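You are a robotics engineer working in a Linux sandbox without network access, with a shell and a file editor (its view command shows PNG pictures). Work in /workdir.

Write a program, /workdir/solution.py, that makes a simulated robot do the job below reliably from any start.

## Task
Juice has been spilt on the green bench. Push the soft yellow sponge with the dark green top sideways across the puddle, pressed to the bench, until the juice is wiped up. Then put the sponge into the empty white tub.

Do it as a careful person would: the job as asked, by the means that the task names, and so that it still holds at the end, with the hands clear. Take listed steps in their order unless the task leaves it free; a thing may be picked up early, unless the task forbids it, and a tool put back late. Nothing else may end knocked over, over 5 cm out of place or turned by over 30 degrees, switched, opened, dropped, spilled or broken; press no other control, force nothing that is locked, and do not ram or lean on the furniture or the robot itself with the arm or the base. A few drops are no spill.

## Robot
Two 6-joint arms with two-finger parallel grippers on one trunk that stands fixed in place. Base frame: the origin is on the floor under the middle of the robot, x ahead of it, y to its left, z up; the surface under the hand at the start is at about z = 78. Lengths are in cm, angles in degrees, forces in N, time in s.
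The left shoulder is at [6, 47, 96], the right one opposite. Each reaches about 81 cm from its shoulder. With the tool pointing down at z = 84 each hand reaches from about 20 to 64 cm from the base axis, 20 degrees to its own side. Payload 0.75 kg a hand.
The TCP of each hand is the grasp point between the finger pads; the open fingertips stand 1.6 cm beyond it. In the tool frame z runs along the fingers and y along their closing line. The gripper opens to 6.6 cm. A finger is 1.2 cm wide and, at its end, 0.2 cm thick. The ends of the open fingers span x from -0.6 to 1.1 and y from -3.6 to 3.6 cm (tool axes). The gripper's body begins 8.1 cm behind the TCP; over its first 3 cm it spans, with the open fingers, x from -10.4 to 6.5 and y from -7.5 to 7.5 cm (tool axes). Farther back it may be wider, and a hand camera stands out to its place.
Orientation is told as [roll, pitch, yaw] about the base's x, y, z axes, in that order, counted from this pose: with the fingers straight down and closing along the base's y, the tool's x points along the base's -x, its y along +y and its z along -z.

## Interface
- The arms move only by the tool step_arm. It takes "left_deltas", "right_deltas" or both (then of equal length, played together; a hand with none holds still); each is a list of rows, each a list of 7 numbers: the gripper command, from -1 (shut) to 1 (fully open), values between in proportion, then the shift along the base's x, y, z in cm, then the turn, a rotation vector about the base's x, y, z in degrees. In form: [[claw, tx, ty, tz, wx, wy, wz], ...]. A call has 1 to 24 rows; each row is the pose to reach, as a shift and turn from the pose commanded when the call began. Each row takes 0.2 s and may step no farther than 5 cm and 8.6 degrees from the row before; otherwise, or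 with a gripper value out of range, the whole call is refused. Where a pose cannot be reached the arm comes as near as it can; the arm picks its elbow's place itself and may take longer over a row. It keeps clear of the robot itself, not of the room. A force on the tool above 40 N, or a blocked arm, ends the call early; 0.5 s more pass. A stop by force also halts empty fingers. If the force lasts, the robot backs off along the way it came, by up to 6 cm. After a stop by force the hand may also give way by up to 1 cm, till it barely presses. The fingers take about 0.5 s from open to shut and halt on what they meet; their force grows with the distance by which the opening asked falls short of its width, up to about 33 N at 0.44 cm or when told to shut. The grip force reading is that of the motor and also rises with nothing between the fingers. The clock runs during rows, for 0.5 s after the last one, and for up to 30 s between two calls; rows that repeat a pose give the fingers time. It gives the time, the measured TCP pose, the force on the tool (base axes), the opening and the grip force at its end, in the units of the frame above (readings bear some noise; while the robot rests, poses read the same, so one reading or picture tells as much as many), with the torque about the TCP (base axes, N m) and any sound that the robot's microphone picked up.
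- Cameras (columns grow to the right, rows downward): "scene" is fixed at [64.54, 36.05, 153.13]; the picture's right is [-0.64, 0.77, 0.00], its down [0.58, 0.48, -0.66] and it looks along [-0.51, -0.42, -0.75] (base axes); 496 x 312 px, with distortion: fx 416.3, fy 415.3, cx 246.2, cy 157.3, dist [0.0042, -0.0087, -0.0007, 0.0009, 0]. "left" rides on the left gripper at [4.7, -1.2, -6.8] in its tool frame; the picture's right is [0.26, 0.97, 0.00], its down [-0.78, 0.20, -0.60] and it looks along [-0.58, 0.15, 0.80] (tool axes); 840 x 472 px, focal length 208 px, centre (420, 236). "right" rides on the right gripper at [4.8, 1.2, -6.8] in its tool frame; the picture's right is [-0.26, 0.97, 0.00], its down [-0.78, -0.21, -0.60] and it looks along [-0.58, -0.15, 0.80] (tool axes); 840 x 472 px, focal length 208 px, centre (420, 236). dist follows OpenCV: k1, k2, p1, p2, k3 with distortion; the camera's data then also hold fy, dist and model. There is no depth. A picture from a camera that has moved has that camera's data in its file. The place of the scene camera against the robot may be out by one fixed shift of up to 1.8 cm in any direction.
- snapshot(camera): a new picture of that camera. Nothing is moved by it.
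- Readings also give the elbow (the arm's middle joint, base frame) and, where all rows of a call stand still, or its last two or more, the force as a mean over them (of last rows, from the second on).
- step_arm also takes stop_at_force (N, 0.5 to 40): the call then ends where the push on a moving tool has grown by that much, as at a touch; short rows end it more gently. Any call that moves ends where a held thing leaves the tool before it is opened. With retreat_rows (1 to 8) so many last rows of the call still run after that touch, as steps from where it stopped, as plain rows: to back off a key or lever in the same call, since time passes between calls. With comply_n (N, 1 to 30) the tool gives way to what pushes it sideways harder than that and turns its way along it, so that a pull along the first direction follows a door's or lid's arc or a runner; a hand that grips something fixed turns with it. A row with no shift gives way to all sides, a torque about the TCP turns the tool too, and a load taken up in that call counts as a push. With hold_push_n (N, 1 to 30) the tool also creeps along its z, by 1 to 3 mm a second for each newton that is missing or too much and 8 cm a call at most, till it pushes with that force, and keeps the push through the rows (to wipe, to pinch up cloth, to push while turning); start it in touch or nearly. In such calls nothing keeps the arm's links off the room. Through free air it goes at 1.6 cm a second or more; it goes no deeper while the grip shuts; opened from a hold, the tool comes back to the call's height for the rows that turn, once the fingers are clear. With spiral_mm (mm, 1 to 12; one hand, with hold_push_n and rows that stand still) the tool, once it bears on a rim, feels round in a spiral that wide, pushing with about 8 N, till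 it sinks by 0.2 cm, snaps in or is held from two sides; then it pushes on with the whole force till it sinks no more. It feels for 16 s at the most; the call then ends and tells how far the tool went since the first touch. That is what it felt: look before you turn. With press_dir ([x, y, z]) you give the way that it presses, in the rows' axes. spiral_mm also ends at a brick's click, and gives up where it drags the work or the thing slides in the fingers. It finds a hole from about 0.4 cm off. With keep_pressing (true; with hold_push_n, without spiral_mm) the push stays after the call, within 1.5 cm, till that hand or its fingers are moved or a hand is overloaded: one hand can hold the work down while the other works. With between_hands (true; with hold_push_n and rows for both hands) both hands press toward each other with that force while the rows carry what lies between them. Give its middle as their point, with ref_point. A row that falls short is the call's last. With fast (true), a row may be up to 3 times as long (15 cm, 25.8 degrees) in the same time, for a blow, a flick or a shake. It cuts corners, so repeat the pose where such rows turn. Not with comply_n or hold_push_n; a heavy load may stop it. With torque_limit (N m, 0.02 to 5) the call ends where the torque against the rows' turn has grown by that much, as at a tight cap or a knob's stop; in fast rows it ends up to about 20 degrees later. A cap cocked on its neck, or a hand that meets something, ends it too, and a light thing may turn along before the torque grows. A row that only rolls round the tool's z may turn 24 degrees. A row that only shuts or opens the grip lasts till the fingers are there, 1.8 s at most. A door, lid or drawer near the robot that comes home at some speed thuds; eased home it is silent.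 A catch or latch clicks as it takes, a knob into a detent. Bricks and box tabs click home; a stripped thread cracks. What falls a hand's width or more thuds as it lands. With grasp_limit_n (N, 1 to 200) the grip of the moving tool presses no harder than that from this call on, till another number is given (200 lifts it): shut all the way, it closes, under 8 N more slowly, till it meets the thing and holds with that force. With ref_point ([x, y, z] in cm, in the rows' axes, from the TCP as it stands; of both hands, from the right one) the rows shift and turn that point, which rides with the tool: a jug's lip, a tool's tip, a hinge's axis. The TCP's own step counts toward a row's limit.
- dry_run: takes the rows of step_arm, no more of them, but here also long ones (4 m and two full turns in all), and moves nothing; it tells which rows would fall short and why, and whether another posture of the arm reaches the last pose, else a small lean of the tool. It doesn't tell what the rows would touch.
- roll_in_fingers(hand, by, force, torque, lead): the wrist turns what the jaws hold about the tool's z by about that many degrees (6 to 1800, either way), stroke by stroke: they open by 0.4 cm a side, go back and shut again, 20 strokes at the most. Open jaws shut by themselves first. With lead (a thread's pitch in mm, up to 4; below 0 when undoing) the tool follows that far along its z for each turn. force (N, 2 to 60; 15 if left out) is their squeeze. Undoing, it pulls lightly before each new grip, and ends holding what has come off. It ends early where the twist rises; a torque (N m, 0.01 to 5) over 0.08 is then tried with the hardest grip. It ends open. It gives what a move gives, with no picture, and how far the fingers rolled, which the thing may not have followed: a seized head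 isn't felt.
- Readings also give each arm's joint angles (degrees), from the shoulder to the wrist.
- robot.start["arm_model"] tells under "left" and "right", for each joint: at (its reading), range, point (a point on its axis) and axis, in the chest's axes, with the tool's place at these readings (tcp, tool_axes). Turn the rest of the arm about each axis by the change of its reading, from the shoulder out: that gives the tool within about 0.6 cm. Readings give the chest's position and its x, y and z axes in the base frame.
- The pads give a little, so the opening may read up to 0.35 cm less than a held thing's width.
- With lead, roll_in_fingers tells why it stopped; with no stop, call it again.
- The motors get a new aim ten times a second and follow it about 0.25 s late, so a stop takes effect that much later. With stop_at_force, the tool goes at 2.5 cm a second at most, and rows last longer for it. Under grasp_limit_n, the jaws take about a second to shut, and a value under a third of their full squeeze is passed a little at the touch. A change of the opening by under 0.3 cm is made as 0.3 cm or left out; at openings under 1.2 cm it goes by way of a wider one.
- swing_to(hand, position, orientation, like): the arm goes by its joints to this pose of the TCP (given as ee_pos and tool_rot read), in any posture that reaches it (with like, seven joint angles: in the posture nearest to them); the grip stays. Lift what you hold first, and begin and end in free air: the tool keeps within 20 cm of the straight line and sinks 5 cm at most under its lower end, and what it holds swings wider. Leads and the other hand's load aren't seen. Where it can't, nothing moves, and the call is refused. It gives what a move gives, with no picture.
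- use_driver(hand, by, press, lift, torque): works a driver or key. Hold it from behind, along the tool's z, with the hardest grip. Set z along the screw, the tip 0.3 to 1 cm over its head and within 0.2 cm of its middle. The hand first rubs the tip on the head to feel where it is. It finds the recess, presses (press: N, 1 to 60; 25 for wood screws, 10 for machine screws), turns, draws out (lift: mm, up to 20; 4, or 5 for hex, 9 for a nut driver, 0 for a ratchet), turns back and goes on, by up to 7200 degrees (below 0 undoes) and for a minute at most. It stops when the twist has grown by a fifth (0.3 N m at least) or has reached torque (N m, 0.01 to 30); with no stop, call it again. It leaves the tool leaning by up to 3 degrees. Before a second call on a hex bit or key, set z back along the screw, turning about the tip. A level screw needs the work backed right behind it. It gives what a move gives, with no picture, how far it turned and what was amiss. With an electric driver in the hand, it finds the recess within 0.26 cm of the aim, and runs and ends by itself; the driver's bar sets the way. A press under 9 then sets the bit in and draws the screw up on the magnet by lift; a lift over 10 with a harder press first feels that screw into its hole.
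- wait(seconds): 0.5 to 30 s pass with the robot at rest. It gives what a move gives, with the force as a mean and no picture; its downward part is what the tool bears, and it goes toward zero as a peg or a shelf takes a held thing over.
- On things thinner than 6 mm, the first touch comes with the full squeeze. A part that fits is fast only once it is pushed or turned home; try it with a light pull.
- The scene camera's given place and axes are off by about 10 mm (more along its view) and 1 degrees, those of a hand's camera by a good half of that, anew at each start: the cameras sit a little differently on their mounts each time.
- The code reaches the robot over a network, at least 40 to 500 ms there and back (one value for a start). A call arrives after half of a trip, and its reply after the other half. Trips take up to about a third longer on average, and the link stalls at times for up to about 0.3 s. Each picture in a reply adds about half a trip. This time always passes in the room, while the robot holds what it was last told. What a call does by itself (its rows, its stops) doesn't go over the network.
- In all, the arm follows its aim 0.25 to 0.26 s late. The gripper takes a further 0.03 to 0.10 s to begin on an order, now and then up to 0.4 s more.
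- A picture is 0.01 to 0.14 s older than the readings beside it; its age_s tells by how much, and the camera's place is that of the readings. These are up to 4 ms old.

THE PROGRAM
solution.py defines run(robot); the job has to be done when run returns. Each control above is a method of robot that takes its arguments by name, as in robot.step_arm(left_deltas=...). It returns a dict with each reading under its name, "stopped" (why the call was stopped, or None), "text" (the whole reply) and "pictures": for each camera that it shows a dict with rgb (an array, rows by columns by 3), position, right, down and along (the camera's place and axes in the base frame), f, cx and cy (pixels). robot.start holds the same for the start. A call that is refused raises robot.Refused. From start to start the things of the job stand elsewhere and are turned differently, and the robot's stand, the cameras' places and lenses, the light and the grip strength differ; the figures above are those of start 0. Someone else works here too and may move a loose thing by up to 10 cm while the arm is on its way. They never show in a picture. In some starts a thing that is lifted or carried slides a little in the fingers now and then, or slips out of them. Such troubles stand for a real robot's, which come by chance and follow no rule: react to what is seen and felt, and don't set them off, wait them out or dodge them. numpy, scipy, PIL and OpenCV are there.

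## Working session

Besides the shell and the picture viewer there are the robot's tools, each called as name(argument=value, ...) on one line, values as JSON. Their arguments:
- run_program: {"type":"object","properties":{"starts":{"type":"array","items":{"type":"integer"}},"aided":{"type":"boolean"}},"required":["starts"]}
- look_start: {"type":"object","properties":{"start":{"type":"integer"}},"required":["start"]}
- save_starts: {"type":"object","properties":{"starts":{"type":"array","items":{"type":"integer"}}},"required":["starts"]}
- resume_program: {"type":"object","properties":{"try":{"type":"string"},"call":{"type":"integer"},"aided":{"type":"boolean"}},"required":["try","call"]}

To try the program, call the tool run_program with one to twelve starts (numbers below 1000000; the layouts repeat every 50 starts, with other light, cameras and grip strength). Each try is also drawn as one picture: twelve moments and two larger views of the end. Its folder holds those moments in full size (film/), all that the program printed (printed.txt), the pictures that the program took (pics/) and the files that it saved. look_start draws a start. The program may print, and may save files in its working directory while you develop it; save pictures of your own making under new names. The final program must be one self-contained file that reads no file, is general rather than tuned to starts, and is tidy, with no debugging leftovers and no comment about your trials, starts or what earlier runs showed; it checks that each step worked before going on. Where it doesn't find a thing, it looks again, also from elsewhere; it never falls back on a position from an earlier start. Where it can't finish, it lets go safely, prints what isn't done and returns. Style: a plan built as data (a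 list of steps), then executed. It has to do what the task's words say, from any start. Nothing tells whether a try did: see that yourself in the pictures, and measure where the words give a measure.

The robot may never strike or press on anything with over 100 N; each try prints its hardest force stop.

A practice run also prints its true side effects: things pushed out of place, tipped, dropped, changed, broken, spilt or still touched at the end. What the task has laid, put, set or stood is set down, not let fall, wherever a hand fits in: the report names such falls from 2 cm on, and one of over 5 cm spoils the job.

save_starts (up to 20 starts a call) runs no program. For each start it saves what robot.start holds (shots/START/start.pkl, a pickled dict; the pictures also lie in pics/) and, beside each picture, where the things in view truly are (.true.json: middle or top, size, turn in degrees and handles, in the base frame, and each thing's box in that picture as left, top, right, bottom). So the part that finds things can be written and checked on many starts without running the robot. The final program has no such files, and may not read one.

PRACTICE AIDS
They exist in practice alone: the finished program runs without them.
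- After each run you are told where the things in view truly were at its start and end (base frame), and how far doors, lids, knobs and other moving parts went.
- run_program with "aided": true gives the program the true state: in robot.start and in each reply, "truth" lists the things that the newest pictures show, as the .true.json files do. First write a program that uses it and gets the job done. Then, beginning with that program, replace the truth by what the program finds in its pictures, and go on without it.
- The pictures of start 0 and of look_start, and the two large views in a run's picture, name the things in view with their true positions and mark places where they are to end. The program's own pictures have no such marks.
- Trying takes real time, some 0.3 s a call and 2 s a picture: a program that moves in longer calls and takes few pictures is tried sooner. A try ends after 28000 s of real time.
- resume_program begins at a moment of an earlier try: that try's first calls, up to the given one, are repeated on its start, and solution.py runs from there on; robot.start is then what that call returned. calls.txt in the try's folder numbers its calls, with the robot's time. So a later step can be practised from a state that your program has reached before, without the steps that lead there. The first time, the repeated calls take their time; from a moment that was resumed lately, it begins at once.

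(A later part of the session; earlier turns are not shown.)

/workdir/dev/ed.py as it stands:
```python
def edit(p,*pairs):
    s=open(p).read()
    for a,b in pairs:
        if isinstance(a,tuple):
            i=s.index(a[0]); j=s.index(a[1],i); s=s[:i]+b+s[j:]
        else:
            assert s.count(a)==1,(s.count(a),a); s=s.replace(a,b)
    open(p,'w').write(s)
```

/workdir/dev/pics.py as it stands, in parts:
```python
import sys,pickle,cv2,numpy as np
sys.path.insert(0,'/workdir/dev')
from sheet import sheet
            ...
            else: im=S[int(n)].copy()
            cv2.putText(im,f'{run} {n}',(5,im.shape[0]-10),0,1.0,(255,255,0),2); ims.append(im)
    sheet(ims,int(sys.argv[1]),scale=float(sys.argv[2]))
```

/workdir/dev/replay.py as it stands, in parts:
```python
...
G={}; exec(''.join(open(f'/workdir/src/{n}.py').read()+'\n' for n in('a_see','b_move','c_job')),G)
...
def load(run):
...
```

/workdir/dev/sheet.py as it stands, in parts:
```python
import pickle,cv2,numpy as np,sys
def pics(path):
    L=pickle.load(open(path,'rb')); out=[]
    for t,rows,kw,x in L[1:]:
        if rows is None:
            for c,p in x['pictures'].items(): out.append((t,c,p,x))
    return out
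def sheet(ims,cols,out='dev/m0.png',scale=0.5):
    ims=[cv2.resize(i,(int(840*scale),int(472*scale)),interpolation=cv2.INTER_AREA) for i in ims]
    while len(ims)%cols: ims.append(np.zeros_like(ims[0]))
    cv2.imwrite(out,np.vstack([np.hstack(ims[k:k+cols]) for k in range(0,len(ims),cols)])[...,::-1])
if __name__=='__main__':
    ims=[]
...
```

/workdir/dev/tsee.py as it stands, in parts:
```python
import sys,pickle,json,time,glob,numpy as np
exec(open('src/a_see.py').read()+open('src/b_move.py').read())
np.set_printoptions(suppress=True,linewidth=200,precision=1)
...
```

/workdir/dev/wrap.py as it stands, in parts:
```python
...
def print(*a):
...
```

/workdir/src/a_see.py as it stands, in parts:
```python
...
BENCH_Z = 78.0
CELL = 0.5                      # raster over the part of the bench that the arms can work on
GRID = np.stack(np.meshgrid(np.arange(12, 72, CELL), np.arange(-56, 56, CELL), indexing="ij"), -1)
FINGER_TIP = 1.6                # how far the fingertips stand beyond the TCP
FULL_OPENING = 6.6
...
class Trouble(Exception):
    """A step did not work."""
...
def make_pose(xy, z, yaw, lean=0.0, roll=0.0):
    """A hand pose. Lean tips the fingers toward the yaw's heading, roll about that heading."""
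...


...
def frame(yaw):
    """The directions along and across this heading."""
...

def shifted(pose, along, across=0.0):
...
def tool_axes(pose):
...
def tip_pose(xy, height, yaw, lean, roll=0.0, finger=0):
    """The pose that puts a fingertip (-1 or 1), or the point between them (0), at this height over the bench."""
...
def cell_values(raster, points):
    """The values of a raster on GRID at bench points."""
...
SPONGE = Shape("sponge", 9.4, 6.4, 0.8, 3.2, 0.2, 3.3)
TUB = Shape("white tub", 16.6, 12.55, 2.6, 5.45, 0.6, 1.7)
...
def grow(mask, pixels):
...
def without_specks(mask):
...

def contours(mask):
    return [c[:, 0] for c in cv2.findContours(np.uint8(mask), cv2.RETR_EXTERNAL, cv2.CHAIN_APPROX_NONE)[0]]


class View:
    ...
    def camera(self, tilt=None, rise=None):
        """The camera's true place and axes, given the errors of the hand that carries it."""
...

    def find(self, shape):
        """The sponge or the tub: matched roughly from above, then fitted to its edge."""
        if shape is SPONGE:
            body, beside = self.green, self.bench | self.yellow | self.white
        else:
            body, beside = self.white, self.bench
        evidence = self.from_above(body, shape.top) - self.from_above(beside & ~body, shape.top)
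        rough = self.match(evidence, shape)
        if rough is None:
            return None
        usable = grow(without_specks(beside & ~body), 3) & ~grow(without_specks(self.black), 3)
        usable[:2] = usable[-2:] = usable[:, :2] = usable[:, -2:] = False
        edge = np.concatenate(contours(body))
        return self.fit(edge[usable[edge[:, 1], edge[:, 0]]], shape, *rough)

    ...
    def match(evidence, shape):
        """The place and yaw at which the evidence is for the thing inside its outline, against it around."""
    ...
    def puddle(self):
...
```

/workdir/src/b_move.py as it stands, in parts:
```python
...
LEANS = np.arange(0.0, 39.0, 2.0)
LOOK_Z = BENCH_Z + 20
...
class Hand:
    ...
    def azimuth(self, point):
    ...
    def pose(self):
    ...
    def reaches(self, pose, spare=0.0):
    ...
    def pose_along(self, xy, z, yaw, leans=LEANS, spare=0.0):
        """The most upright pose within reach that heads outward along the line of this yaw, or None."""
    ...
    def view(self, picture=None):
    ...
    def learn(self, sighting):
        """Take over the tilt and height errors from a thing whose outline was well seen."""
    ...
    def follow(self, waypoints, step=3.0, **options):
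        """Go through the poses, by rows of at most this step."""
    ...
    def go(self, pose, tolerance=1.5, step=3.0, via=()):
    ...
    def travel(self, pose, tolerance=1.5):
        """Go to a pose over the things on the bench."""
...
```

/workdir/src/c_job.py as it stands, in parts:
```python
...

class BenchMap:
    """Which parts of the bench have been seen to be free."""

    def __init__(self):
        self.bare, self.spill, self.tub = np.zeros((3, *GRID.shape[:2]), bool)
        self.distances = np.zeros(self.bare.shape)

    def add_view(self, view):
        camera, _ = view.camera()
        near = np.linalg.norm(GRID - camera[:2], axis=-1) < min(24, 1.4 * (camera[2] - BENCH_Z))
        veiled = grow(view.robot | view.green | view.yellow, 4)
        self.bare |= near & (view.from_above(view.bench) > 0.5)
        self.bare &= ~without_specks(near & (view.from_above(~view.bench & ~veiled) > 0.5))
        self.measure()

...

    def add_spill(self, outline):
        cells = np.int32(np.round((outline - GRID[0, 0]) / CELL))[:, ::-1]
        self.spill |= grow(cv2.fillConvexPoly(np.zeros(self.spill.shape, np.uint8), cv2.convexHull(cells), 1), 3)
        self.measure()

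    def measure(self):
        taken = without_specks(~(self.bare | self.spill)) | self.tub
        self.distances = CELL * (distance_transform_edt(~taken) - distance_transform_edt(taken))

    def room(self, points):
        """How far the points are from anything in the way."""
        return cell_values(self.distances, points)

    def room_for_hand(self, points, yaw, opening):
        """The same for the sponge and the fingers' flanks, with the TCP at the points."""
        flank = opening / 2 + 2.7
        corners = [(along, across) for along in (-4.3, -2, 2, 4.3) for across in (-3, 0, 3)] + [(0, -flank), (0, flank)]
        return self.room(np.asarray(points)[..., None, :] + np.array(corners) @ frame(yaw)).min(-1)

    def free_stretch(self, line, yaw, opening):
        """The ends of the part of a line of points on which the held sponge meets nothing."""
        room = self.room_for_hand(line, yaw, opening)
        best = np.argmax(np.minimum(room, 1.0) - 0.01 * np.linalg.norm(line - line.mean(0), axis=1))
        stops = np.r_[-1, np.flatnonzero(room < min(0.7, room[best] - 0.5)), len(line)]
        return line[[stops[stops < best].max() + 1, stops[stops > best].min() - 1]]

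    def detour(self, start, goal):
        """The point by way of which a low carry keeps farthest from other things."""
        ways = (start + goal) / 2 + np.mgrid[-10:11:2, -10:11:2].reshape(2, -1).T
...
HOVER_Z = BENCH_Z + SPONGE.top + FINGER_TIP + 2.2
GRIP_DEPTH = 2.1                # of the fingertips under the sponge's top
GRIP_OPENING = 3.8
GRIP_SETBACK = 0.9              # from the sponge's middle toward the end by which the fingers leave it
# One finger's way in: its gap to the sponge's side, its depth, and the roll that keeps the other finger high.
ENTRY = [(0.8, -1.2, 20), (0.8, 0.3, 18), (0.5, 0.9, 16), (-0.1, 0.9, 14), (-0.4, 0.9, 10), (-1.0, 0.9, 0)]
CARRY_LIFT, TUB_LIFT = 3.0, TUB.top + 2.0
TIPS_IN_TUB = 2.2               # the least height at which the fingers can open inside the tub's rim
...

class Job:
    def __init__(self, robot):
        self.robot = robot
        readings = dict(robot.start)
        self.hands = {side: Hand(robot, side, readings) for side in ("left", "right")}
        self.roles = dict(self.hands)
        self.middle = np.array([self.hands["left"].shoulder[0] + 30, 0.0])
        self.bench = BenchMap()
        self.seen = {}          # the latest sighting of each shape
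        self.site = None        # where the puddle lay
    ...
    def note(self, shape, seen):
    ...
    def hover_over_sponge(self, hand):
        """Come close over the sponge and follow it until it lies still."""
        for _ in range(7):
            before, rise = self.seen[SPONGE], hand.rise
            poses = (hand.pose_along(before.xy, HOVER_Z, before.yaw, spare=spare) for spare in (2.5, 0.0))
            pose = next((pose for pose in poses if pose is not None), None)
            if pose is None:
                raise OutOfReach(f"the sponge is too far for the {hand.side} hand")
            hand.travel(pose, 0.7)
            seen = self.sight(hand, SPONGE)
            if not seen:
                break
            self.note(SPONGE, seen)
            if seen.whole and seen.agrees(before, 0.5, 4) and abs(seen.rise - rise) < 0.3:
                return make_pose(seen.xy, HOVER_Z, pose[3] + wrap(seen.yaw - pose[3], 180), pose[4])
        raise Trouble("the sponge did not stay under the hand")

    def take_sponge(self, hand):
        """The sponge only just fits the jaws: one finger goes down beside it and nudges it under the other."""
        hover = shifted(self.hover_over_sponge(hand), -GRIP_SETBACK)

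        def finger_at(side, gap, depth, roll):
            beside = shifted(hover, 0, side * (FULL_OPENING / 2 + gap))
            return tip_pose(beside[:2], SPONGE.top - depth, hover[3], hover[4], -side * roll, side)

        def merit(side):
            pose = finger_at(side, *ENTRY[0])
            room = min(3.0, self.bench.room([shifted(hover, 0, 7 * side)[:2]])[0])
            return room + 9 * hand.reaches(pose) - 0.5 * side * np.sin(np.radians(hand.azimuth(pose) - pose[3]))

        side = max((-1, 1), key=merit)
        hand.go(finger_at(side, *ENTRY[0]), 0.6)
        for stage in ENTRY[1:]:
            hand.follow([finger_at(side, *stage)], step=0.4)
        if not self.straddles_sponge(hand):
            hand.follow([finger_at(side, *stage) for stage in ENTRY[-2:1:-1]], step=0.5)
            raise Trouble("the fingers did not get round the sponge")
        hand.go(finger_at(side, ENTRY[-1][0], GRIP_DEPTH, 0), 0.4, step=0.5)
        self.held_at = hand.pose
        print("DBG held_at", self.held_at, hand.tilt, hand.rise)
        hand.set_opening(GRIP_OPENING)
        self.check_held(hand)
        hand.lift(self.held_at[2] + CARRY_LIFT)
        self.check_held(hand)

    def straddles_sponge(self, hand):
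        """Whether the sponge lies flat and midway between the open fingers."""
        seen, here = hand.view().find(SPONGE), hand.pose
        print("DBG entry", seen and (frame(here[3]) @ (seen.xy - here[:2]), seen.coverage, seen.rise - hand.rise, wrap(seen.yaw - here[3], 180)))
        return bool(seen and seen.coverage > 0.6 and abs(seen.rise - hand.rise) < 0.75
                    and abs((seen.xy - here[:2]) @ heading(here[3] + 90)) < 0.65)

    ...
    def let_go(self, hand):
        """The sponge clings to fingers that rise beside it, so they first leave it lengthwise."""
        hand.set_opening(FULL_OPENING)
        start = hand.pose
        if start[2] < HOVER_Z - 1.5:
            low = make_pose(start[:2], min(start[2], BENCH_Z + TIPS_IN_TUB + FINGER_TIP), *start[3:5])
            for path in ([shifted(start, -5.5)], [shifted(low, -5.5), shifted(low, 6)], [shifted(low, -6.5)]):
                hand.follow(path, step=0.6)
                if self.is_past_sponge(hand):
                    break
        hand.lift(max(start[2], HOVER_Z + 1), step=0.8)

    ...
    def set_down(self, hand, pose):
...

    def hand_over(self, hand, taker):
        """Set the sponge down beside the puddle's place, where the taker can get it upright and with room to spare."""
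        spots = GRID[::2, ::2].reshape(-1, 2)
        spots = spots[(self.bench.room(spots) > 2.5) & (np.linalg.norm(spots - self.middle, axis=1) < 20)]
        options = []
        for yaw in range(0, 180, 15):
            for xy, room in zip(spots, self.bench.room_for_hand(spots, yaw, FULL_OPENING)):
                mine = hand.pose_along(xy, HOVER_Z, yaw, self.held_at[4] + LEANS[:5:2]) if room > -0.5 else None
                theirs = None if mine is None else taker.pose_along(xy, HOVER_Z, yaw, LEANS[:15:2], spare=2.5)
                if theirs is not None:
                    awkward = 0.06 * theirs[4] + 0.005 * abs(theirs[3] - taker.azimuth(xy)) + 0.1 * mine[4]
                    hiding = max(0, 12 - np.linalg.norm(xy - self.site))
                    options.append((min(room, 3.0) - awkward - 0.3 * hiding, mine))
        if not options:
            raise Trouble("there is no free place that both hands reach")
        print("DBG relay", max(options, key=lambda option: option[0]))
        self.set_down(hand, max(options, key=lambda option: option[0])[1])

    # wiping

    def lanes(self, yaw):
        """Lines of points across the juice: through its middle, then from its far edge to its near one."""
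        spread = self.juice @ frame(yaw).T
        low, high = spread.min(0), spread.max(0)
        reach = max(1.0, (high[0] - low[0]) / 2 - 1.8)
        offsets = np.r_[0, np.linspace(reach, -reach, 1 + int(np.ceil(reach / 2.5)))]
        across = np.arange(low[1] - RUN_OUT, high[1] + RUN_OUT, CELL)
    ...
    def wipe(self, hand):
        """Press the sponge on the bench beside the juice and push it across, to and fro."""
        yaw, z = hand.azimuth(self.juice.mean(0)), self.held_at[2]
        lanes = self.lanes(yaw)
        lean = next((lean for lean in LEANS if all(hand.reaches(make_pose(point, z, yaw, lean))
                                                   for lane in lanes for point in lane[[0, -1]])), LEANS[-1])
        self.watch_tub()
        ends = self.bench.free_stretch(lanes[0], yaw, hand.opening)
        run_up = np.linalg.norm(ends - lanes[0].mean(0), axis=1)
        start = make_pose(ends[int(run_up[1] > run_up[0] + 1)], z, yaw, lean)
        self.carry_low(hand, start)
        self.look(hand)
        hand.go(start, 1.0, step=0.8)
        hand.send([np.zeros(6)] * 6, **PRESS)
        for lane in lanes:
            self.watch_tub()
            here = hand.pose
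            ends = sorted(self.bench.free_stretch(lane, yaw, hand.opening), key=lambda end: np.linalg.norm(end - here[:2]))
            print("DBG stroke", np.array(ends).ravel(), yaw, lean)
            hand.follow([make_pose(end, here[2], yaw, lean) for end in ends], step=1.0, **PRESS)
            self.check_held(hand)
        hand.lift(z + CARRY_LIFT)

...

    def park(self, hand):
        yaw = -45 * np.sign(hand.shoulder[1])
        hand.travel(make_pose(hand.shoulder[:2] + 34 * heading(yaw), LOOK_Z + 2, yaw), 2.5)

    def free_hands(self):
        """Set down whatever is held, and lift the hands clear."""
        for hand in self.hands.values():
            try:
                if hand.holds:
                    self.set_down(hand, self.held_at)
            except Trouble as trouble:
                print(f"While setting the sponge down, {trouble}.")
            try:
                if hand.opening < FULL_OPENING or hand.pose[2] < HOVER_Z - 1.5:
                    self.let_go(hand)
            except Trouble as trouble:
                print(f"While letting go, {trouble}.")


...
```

```bash
cd /workdir && cat > dev/entry.py <<'EOF'
import sys,re,numpy as np,cv2
sys.path.insert(0,'/workdir/dev')
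from replay import *
from sheet import sheet
ims=[]
for run in sys.argv[1:]:
    for tag,n,c,h,p,T in load(run):
        if h is None: continue
        v=h.view(p); s=v.find(G['SPONGE'])
        if s and np.linalg.norm(s.xy-v.tcp[:2])<8 and v.tcp[2]>84: h.learn(s)
        if 81<v.tcp[2]<84 and h.opening==6.6 and 'sponge' in T and np.linalg.norm(np.array(T['sponge']['centre'][:2])-v.tcp[:2])<3.5:
            here=h.pose; t=T['sponge']
            print(run,n,c[0],'lean %.0f roll %.0f'%(here[4],here[5]),'top',t['top_z'],'seen',s and (G['frame'](here[3])@(s.xy-here[:2]),round(s.coverage,2),round(s.rise-h.rise,2),round(G['wrap'](s.yaw-here[3],180),1)))
            im=p['rgb'].copy()
            for cc in G['contours'](v.green): cv2.polylines(im,[cc],True,(255,0,0),1)
            im=im[:,120:720].copy(); cv2.putText(im,f'{run} {n}',(5,460),0,1.0,(255,255,0),2); ims.append(im)
sheet(ims[:20],5,scale=0.55)
EOF
python3 dev/entry.py 011_start12 011_start0 011_start3 011_start7
```

```text
011_start12 29 r lean 1 roll 0 top 81.4 seen (array([1.01, 0.05]), 0.86, np.float64(-0.04), np.float64(2.3))
011_start12 76 l lean 26 roll -0 top 81.2 seen (array([-0.13, -1.7 ]), 0.44, np.float64(-0.28), np.float64(-88.9))
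011_start12 102 l lean 24 roll 0 top 81.6 seen (array([ 1.57, -0.01]), 0.36, np.float64(-0.17), np.float64(-0.2))
011_start12 122 l lean 24 roll 0 top 81.5 seen (array([1.69, 0.01]), 0.5, np.float64(-0.08), np.float64(0.1))
011_start12 142 l lean 24 roll -0 top 81.4 seen (array([1.78, 0.08]), 0.42, np.float64(-0.03), np.float64(4.9))
011_start12 163 l lean 26 roll -0 top 81.2 seen (array([1.53, 1.33]), 0.44, np.float64(1.73), np.float64(86.0))
011_start12 188 l lean 26 roll -0 top 81.2 seen (array([ 0.16, -1.52]), 0.39, np.float64(0.13), np.float64(-86.5))
011_start12 192 l lean 26 roll -16 top 82.3 seen (array([ 0.81, -1.73]), 0.39, np.float64(-0.23), np.float64(87.2))
011_start12 195 l lean 27 roll 0 top 81.3 seen (array([0.68, 0.25]), 0.61, np.float64(0.03), np.float64(17.1))
011_start12 240 l lean 32 roll -0 top 81.2 seen None
011_start12 244 l lean 31 roll -16 top 81.6 seen None
011_start12 266 l lean 32 roll -0 top 81.2 seen None
011_start12 270 l lean 31 roll -16 top 82.1 seen None
011_start12 273 l lean 32 roll 0 top 83.2 seen None
011_start0 23 r lean 0 roll -0 top 81.2 seen (array([0.95, 0.1 ]), 0.92, np.float64(0.03), np.float64(1.0))
011_start0 69 l lean -0 roll -0 top 81.2 seen (array([ 1.03, -0.26]), 0.92, np.float64(-0.01), np.float64(-2.7))
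011_start3 23 r lean 0 roll -0 top 81.2 seen (array([0.86, 0.13]), 0.81, np.float64(-0.02), np.float64(4.3))
011_start3 65 l lean -0 roll 0 top 81.3 seen (array([1.1 , 0.03]), 0.92, np.float64(-0.08), np.float64(1.7))
011_start7 25 r lean 0 roll 0 top 81.4 seen (array([0.94, 0.1 ]), 0.92, np.float64(-0.12), np.float64(0.5))
011_start7 68 l lean 13 roll 0 top 81.2 seen (array([1.29, 0.15]), 0.92, np.float64(-0.02), np.float64(1.3))
```

View /workdir/dev/m0.png

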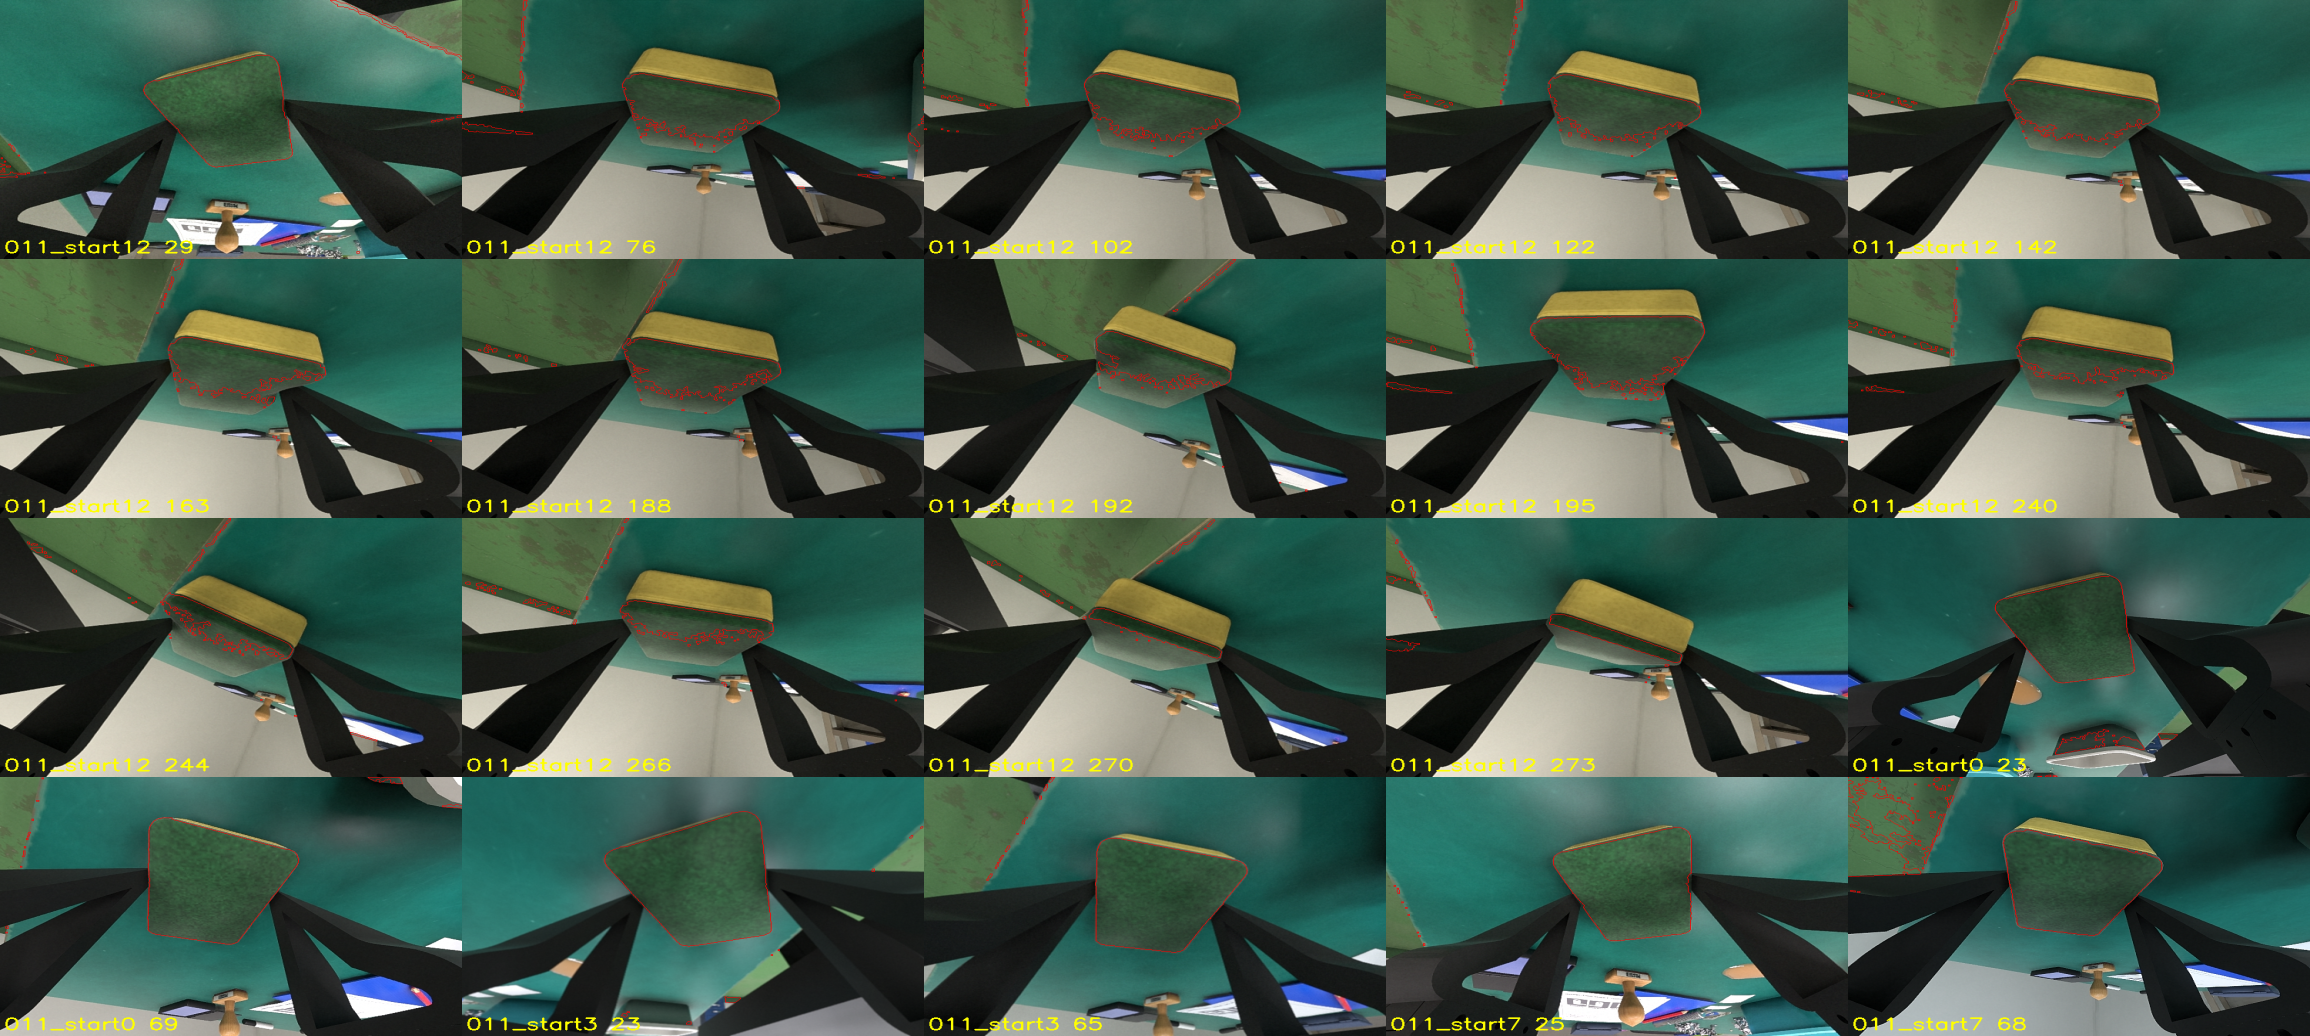

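```bash
cd /workdir && python3 - <<'EOF'
import sys; sys.path.insert(0,'dev')
from ed import edit
edit('src/a_see.py',
('''    def find(self, shape):
        """The sponge or the tub: matched roughly from above, then fitted to its edge."""
''','''    def find(self, shape, expected=None):
        """The sponge or the tub: matched roughly from above, unless its place and yaw are given, then fitted."""
'''),
('''        rough = self.match(evidence, shape)
''','''        rough = expected or self.match(evidence, shape)
'''))
EOF
cat > dev/entry.py <<'EOF'
import sys,re,numpy as np,cv2
sys.path.insert(0,'/workdir/dev')
from replay import *
from sheet import sheet
ims=[]
f=lambda s,here,h: s and '%s cov %.2f rise %.2f yaw %.0f'%(G['frame'](here[3])@(s.xy-here[:2]),s.coverage,s.rise-h.rise,G['wrap'](s.yaw-here[3],180))
for run in sys.argv[1:]:
    for tag,n,c,h,p,T in load(run):
        if h is None: continue
        v=h.view(p)
        if v.tcp[2]>84:
            s=v.find(G['SPONGE'])
            if s and np.linalg.norm(s.xy-v.tcp[:2])<8: h.learn(s)
        if 81<v.tcp[2]<84 and h.opening==6.6 and 'sponge' in T and np.linalg.norm(np.array(T['sponge']['centre'][:2])-v.tcp[:2])<3.5 and abs(h.pose[5])<6:
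            here=h.pose; t=T['sponge']
            s=v.find(G['SPONGE'],(G['shifted'](here,0.9)[:2],here[3]))
            ok=bool(s and abs(s.rise-h.rise)<0.75 and abs((s.xy-here[:2])@G['heading'](here[3]+90))<0.65)
            print(run,n,c[0],'lean %.0f'%(here[4]),'top',t['top_z'],'|',f(s,here,h),ok)
            im=p['rgb'].copy()
            im=im[40:400,200:640].copy(); cv2.putText(im,f'{run[2:]} {n} {ok}',(5,350),0,0.9,(255,255,0),2); ims.append(im)
sheet(ims[:48],8,scale=0.55)
EOF
python3 dev/entry.py 011_start12 007_start0 007_start1 007_start13 007_start18 008_start13
```

```text
011_start12 29 r lean 1 top 81.4 | [1.01 0.05] cov 0.86 rise -0.04 yaw 2 True
011_start12 76 l lean 26 top 81.2 | [1.51 0.11] cov 0.56 rise 0.16 yaw 2 True
011_start12 102 l lean 24 top 81.6 | [ 1.52 -0.01] cov 0.39 rise -0.03 yaw -1 True
011_start12 122 l lean 24 top 81.5 | [1.69 0.01] cov 0.50 rise -0.08 yaw 0 True
011_start12 142 l lean 24 top 81.4 | [1.78 0.08] cov 0.42 rise -0.03 yaw 5 True
011_start12 163 l lean 26 top 81.2 | [1.64 0.34] cov 0.50 rise 0.16 yaw -0 True
011_start12 188 l lean 26 top 81.2 | [1.7  0.18] cov 0.58 rise 0.14 yaw 2 True
011_start12 195 l lean 27 top 81.3 | [0.68 0.25] cov 0.61 rise 0.03 yaw 17 True
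011_start12 240 l lean 32 top 81.2 | None False
011_start12 266 l lean 32 top 81.2 | None False
011_start12 273 l lean 32 top 83.2 | None False
007_start0 14 r lean -0 top 81.2 | [0.22 0.22] cov 0.78 rise 0.03 yaw 0 True
007_start0 29 r lean -0 top 82.5 | [ 0.36 -0.08] cov 0.83 rise -0.13 yaw 1 True
007_start1 16 r lean 1 top 81.5 | [ 0.11 -0.08] cov 0.78 rise -0.06 yaw -3 True
007_start13 18 l lean 14 top 81.2 | [0.59 0.07] cov 0.78 rise 0.06 yaw 2 True
007_start13 31 l lean 10 top 81.2 | [ 0.14 -0.22] cov 0.83 rise 0.04 yaw -1 True
007_start13 42 l lean 12 top 85.0 | None False
007_start13 54 l lean 14 top 81.2 | [ 0.38 -0.16] cov 0.69 rise 0.05 yaw -0 True
007_start18 16 r lean 0 top 81.2 | [-0.35  0.34] cov 0.81 rise 0.08 yaw 1 True
007_start18 31 r lean 12 top 82.0 | [-0.29  0.17] cov 0.69 rise -0.65 yaw -3 True
008_start13 19 l lean 21 top 81.2 | [ 0.21 -0.01] cov 0.44 rise -0.01 yaw 1 True
```

View /workdir/dev/m0.png

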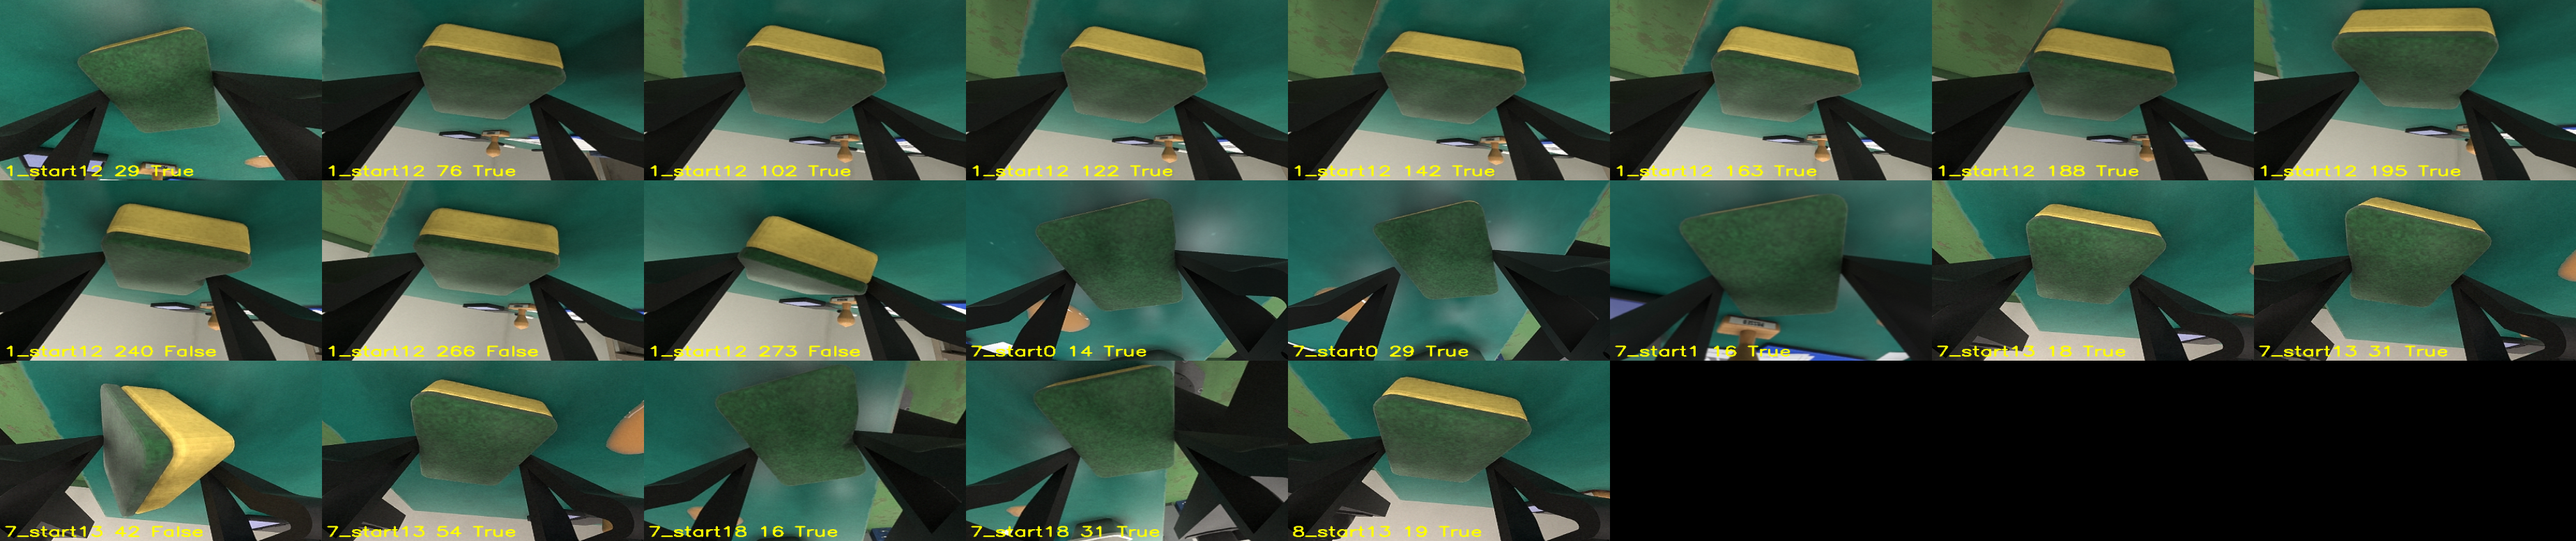

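```bash
cd /workdir && python3 - <<'EOF'
import sys; sys.path.insert(0,'dev')
from ed import edit
edit('src/c_job.py',
(('class BenchMap:','    def add_view'),'''# In tool axes: the flanks of the open fingers, the near edge of the gripper's body, and the camera.
HAND_OUTLINE = np.array([[0, side * (4.0 + 0.42 * back), FINGER_TIP - back] for side in (-1, 1) for back in range(10)]
                        + [[6.5, across, -8.1] for across in (-7.5, -4, 4, 7.5)] + [[6.5, 0, -5.5]])


def convex_cover(points):
    """The cells of GRID within the convex hull of bench points."""
    cells = np.int32(np.round((points - GRID[0, 0]) / CELL))[:, ::-1]
    return cv2.fillConvexPoly(np.zeros(GRID.shape[:2], np.uint8), cv2.convexHull(cells), 1) > 0


def signed_distances(taken):
    return CELL * (distance_transform_edt(~taken) - distance_transform_edt(taken))


class BenchMap:
    """Which parts of the bench have been seen to be free."""

    def __init__(self):
        self.bare, self.spill, self.tub = np.zeros((3, *GRID.shape[:2]), bool)
        self.distances = self.clearances = np.zeros(self.bare.shape)

'''),
(('    def add_spill','    def free_stretch'),'''    def add_spill(self, outline):
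        self.spill |= grow(convex_cover(outline), 3)
        self.measure()

    def measure(self):
        """The sponge must keep to the bench; the hand may also stand out over its near edge."""
        taken = without_specks(~(self.bare | self.spill))
        extent = convex_cover(GRID[~taken]) if not taken.all() else ~taken
        off_edge = (extent.cumsum(0) < 3) & extent.any(0)
        self.distances = signed_distances(taken | self.tub)
        self.clearances = signed_distances(taken & ~off_edge | self.tub)

    def room(self, points):
        """How far the points are from the bench's edge and from anything on it."""
        return cell_values(self.distances, points)

    def room_for_sponge(self, points, yaw, flanks=()):
        """The same for the sponge, and places that far to its sides, with the TCP at the points."""
        outline = [(along, across) for along in (-4.3, -2, 2, 4.3) for across in (-3, 0, 3)]
        outline += [(0, flank) for flank in flanks]
        return self.room(np.asarray(points)[..., None, :] + np.array(outline) @ frame(yaw)).min(-1)

    def room_for_hand(self, pose):
        """How far the low parts of the open hand are from anything on the bench."""
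        points = pose[:3] + HAND_OUTLINE @ tool_axes(pose).T
        return cell_values(self.clearances, points[points[:, 2] < BENCH_Z + TUB.top + 0.8, :2]).min(initial=9.0)

'''),
('''        room = self.room_for_hand(line, yaw, opening)
''','''        room = self.room_for_sponge(line, yaw, np.array([-1, 1]) * (opening / 2 + 2.7))
'''),
('''GRIP_OPENING = 3.8
''','''GRIP_OPENING = 3.8
GRIP_LEANS = LEANS[LEANS < 27]
'''),
('''CARRY_LIFT, TUB_LIFT''','''SLIDE_OFF = 5.5                 # how far the open fingers slide along the sponge to be past its end
CARRY_LIFT, TUB_LIFT'''),
('''class Job:
''','''def finger_beside(hover, side, gap, depth, roll):
    """The pose that has one fingertip this far beside and under the top edge of the sponge below the hover pose."""
    beside = shifted(hover, -GRIP_SETBACK, side * (FULL_OPENING / 2 + gap))
    return tip_pose(beside[:2], SPONGE.top - depth, hover[3], hover[4], -side * roll, side)


class Job:
'''),
('''hand.pose_along(before.xy, HOVER_Z, before.yaw, spare=spare) for''','''hand.pose_along(before.xy, HOVER_Z, before.yaw, GRIP_LEANS, spare) for'''),
(('        hover = shifted(self.hover_over_sponge','        self.held_at = hand.pose'),'''        hover = self.hover_over_sponge(hand)

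        def merit(side):
            pose = finger_beside(hover, side, *ENTRY[0])
            stretch = side * np.sin(np.radians(hand.azimuth(pose) - pose[3]))
            return min(1.5, self.room_to_enter(hover, side)) + 9 * hand.reaches(pose) - 0.5 * stretch

        side = max((-1, 1), key=merit)
        stages = [finger_beside(hover, side, *stage) for stage in ENTRY]
        hand.go(stages[0], 0.6)
        for stage in stages[1:]:
            hand.follow([stage], step=0.4)
        if not self.straddles_sponge(hand):
            hand.follow(stages[-2:1:-1], step=0.5)
            raise Trouble("the fingers did not get round the sponge")
        hand.go(finger_beside(hover, side, ENTRY[-1][0], GRIP_DEPTH, 0), 0.4, step=0.5)
'''),
('''    def take_sponge(self, hand):
''','''    def room_to_enter(self, hover, side):
        stages = ENTRY[1], (ENTRY[-1][0], GRIP_DEPTH, 0)
        return min(self.bench.room_for_hand(finger_beside(hover, side, *stage)) for stage in stages)

    def take_sponge(self, hand):
'''),
('''        seen, here = hand.view().find(SPONGE), hand.pose
''','''        here = hand.pose
        seen = hand.view().find(SPONGE, (shifted(here, GRIP_SETBACK)[:2], here[3]))
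'''),
('''        return bool(seen and seen.coverage > 0.6 and abs(seen.rise - hand.rise) < 0.75
''','''        return bool(seen and abs(seen.rise - hand.rise) < 0.75
'''),
('''            for path in ([shifted(start, -5.5)], [shifted(low, -5.5), shifted(low, 6)], [shifted(low, -6.5)]):
''','''            for path in ([shifted(start, -SLIDE_OFF)], [shifted(low, -SLIDE_OFF), shifted(low, SLIDE_OFF + 0.5)],
                         [shifted(low, -SLIDE_OFF - 1)]):
'''),
(('    def hand_over(self','    # wiping'),'''    def relay_merit(self, mine, theirs):
        """How good a place is for one hand to leave the sponge at and another to take it from."""
        leaving = min(self.bench.room_for_hand(shifted(mine, -back)) for back in (0, SLIDE_OFF))
        entering = max(self.room_to_enter(theirs, side) for side in (-1, 1))
        lying = self.bench.room_for_sponge(theirs[:2], theirs[3]) + 0.5
        hiding = max(0, 12 - np.linalg.norm(theirs[:2] - self.site)) if self.site is not None else 0
        crowding = sum(max(0, 2.5 - room) ** 2 for room in (leaving, entering, lying))
        return -0.4 * crowding - (theirs[4] / 14) ** 2 - 0.1 * (mine[4] - self.held_at[4]) - 0.3 * hiding

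    def hand_over(self, hand, taker):
        """Set the sponge down beside the puddle's place, where the taker can get it upright and with room to spare."""
        spots = GRID[::3, ::3].reshape(-1, 2)
        spots = spots[(self.bench.room(spots) > 3) & (np.linalg.norm(spots - self.middle, axis=1) < 20)]
        options = []
        for yaw in range(0, 180, 15):
            for xy in spots[self.bench.room_for_sponge(spots, yaw) > 0]:
                mine = hand.pose_along(xy, self.held_at[2], yaw, self.held_at[4] + LEANS[:5:2], spare=2.0)
                theirs = None if mine is None else taker.pose_along(xy, HOVER_Z, yaw, GRIP_LEANS[::2], spare=2.5)
                if theirs is not None:
                    mine = shifted(mine, -GRIP_SETBACK)
                    twist = abs(mine[3] - hand.azimuth(xy)) + abs(theirs[3] - taker.azimuth(xy))
                    options.append((self.relay_merit(mine, theirs) - 0.003 * twist, mine, theirs))
        if not options:
            raise Trouble("there is no free place that both hands reach")
        print("DBG relay", max(options, key=lambda option: option[0]))
        self.set_down(hand, max(options, key=lambda option: option[0])[1])

'''),
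(('    def park(self','    def free_hands'),'''    def park(self, hand):
        """Wait to the side, abreast of the tub, so that the fingers do not hide it."""
        x = np.clip(self.seen[TUB].xy[0] - 1, 30, 42) if TUB in self.seen else self.middle[0]
        hand.travel(make_pose([x, 0.66 * hand.shoulder[1]], LOOK_Z + 4, 0), 2.5)

'''))
EOF
cat > dev/relay.py <<'EOF'
import sys,time,numpy as np,cv2
sys.path.insert(0,'/workdir/dev')
from replay import *
from sheet import sheet
ims=[]
for run in sys.argv[1:]:
    J=G['Job'].__new__(G['Job']); J.bench=G['BenchMap'](); J.seen={}; J.middle=np.array([36.,0]); H={}
    for tag,n,c,h,p,T in load(run):
        if h is None: continue
        H[c]=h; v=h.view(p)
        if tag.startswith('wipe'): break
        if c=='right' and v.tcp[2]>84: J.bench.add_view(v)
        for sh,t in((G['SPONGE'],'sponge'),(G['TUB'],'tub')):
            if t in tag:
                s=v.find(sh)
                if s and v.tcp[2]>84: h.learn(s); J.note(sh,s)
        if 'juice' in tag and v.puddle(): pd=v.puddle(); J.site=pd.xy; J.bench.add_spill(pd.outline)
    J.held_at=np.array([0,0,80.7,0,0,0]); out=[]
    J.set_down=lambda h,p: out.append(p)
    t=time.time(); J.hand_over(H['right'],H['left']); print(time.time()-t)
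    im=np.dstack([(J.bench.distances>0)*120,(J.bench.clearances>0)*200,J.bench.tub*255]).astype(np.uint8); im=cv2.resize(im,None,fx=3,fy=3,interpolation=0)
    p=G['shifted'](out[0],0.9); cs=p[:2]+np.array([[4.7,3.2],[4.7,-3.2],[-4.7,-3.2],[-4.7,3.2]])@G['frame'](p[3])
    cv2.polylines(im,[np.int32((cs-G['GRID'][0,0])*6)[:,::-1]],True,(255,255,0),2); ims.append(im)
sheet(ims,2,scale=0.8)
EOF
python3 dev/relay.py 011_start12 011_start0 011_start3 011_start7
```

```text
DBG relay (np.float64(-1.9822054665923587), array([31.27, -1.37, 80.7 , 75.  ,  0.  ,  0.  ]), array([  31.5,   -0.5,   85. , -105. ,    0. ,    0. ]))
0.23974823951721191
DBG relay (np.float64(-0.17926910209001273), array([ 33.23,  -1.37,  80.7 , 105.  ,   0.  ,   0.  ]), array([ 33. ,  -0.5,  85. , -75. ,   0. ,   0. ]))
0.681159257888794
DBG relay (np.float64(-0.17932409165827545), array([32.77, -1.37, 80.7 , 75.  ,  0.  ,  0.  ]), array([  33. ,   -0.5,   85. , -105. ,    0. ,    0. ]))
0.7152435779571533
DBG relay (np.float64(-0.24958249513133673), array([32.55, -1.28, 80.7 , 60.  ,  0.  ,  0.  ]), array([  33. ,   -0.5,   85. , -120. ,    0. ,    0. ]))
0.4329543113708496
```

View /workdir/dev/m0.png

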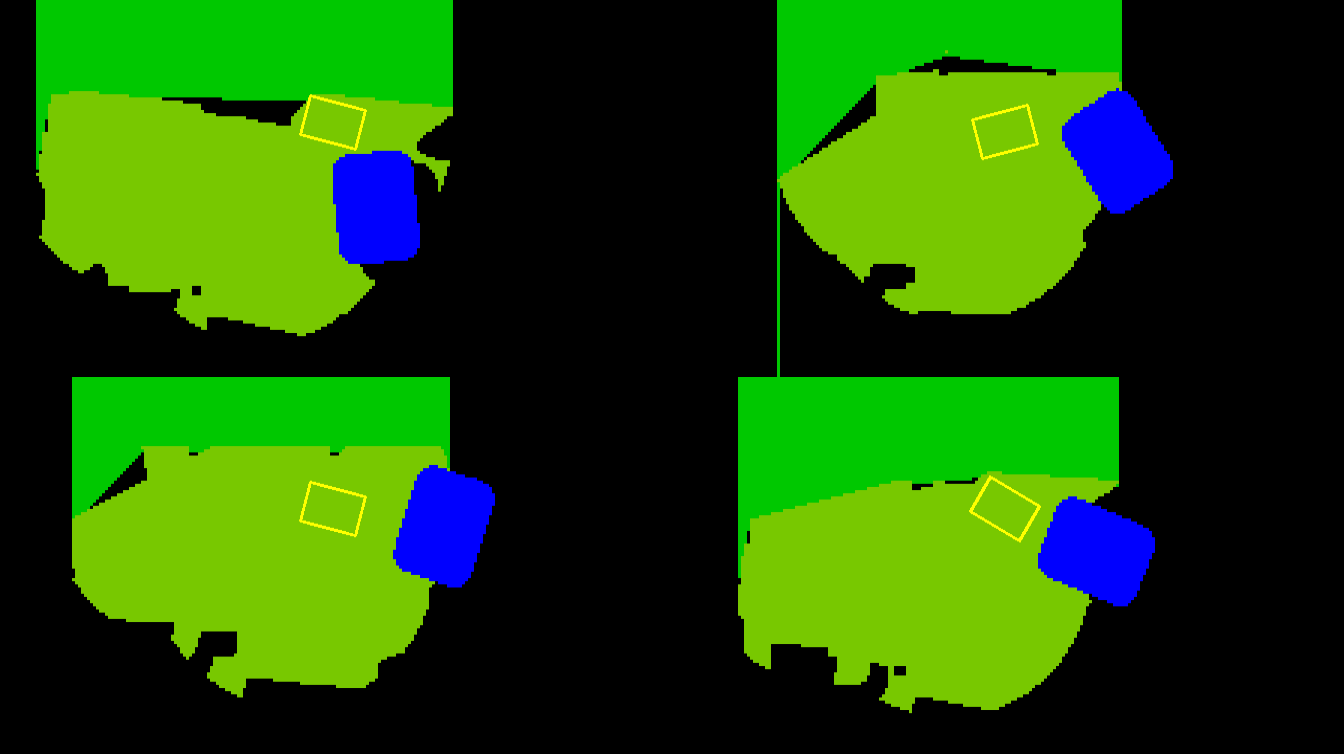

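```bash
cd /workdir && cat > /tmp/a.py <<'EOF'
import sys,time,numpy as np,cv2
sys.path.insert(0,'/workdir/dev')
from replay import *
from sheet import sheet
ims=[]
for tag,n,c,h,p,T in load('011_start12'):
    if h is None: continue
    v=h.view(p)
    if tag.startswith('take'): break
    if c=='right':
        im=p['rgb'].copy()
        for cc in cv2.findContours(np.uint8(v.bench),cv2.RETR_LIST,cv2.CHAIN_APPROX_NONE)[0]: cv2.polylines(im,[cc],True,(255,0,0),1)
        cv2.putText(im,f'{n} {tag}',(5,460),0,1.0,(255,255,0),2); ims.append(im); print(n,v.tcp)
sheet(ims[:4],2,scale=0.9)
EOF
python3 /tmp/a.py
```

```text
7 [35.4  -1.05 97.74]
8 [35.4  -1.05 97.74]
10 [ 47.12 -10.11  97.13]
11 [ 47.12 -10.11  97.13]
14 [ 35.07 -32.93  99.45]
16 [ 38.99 -30.63  98.7 ]
```

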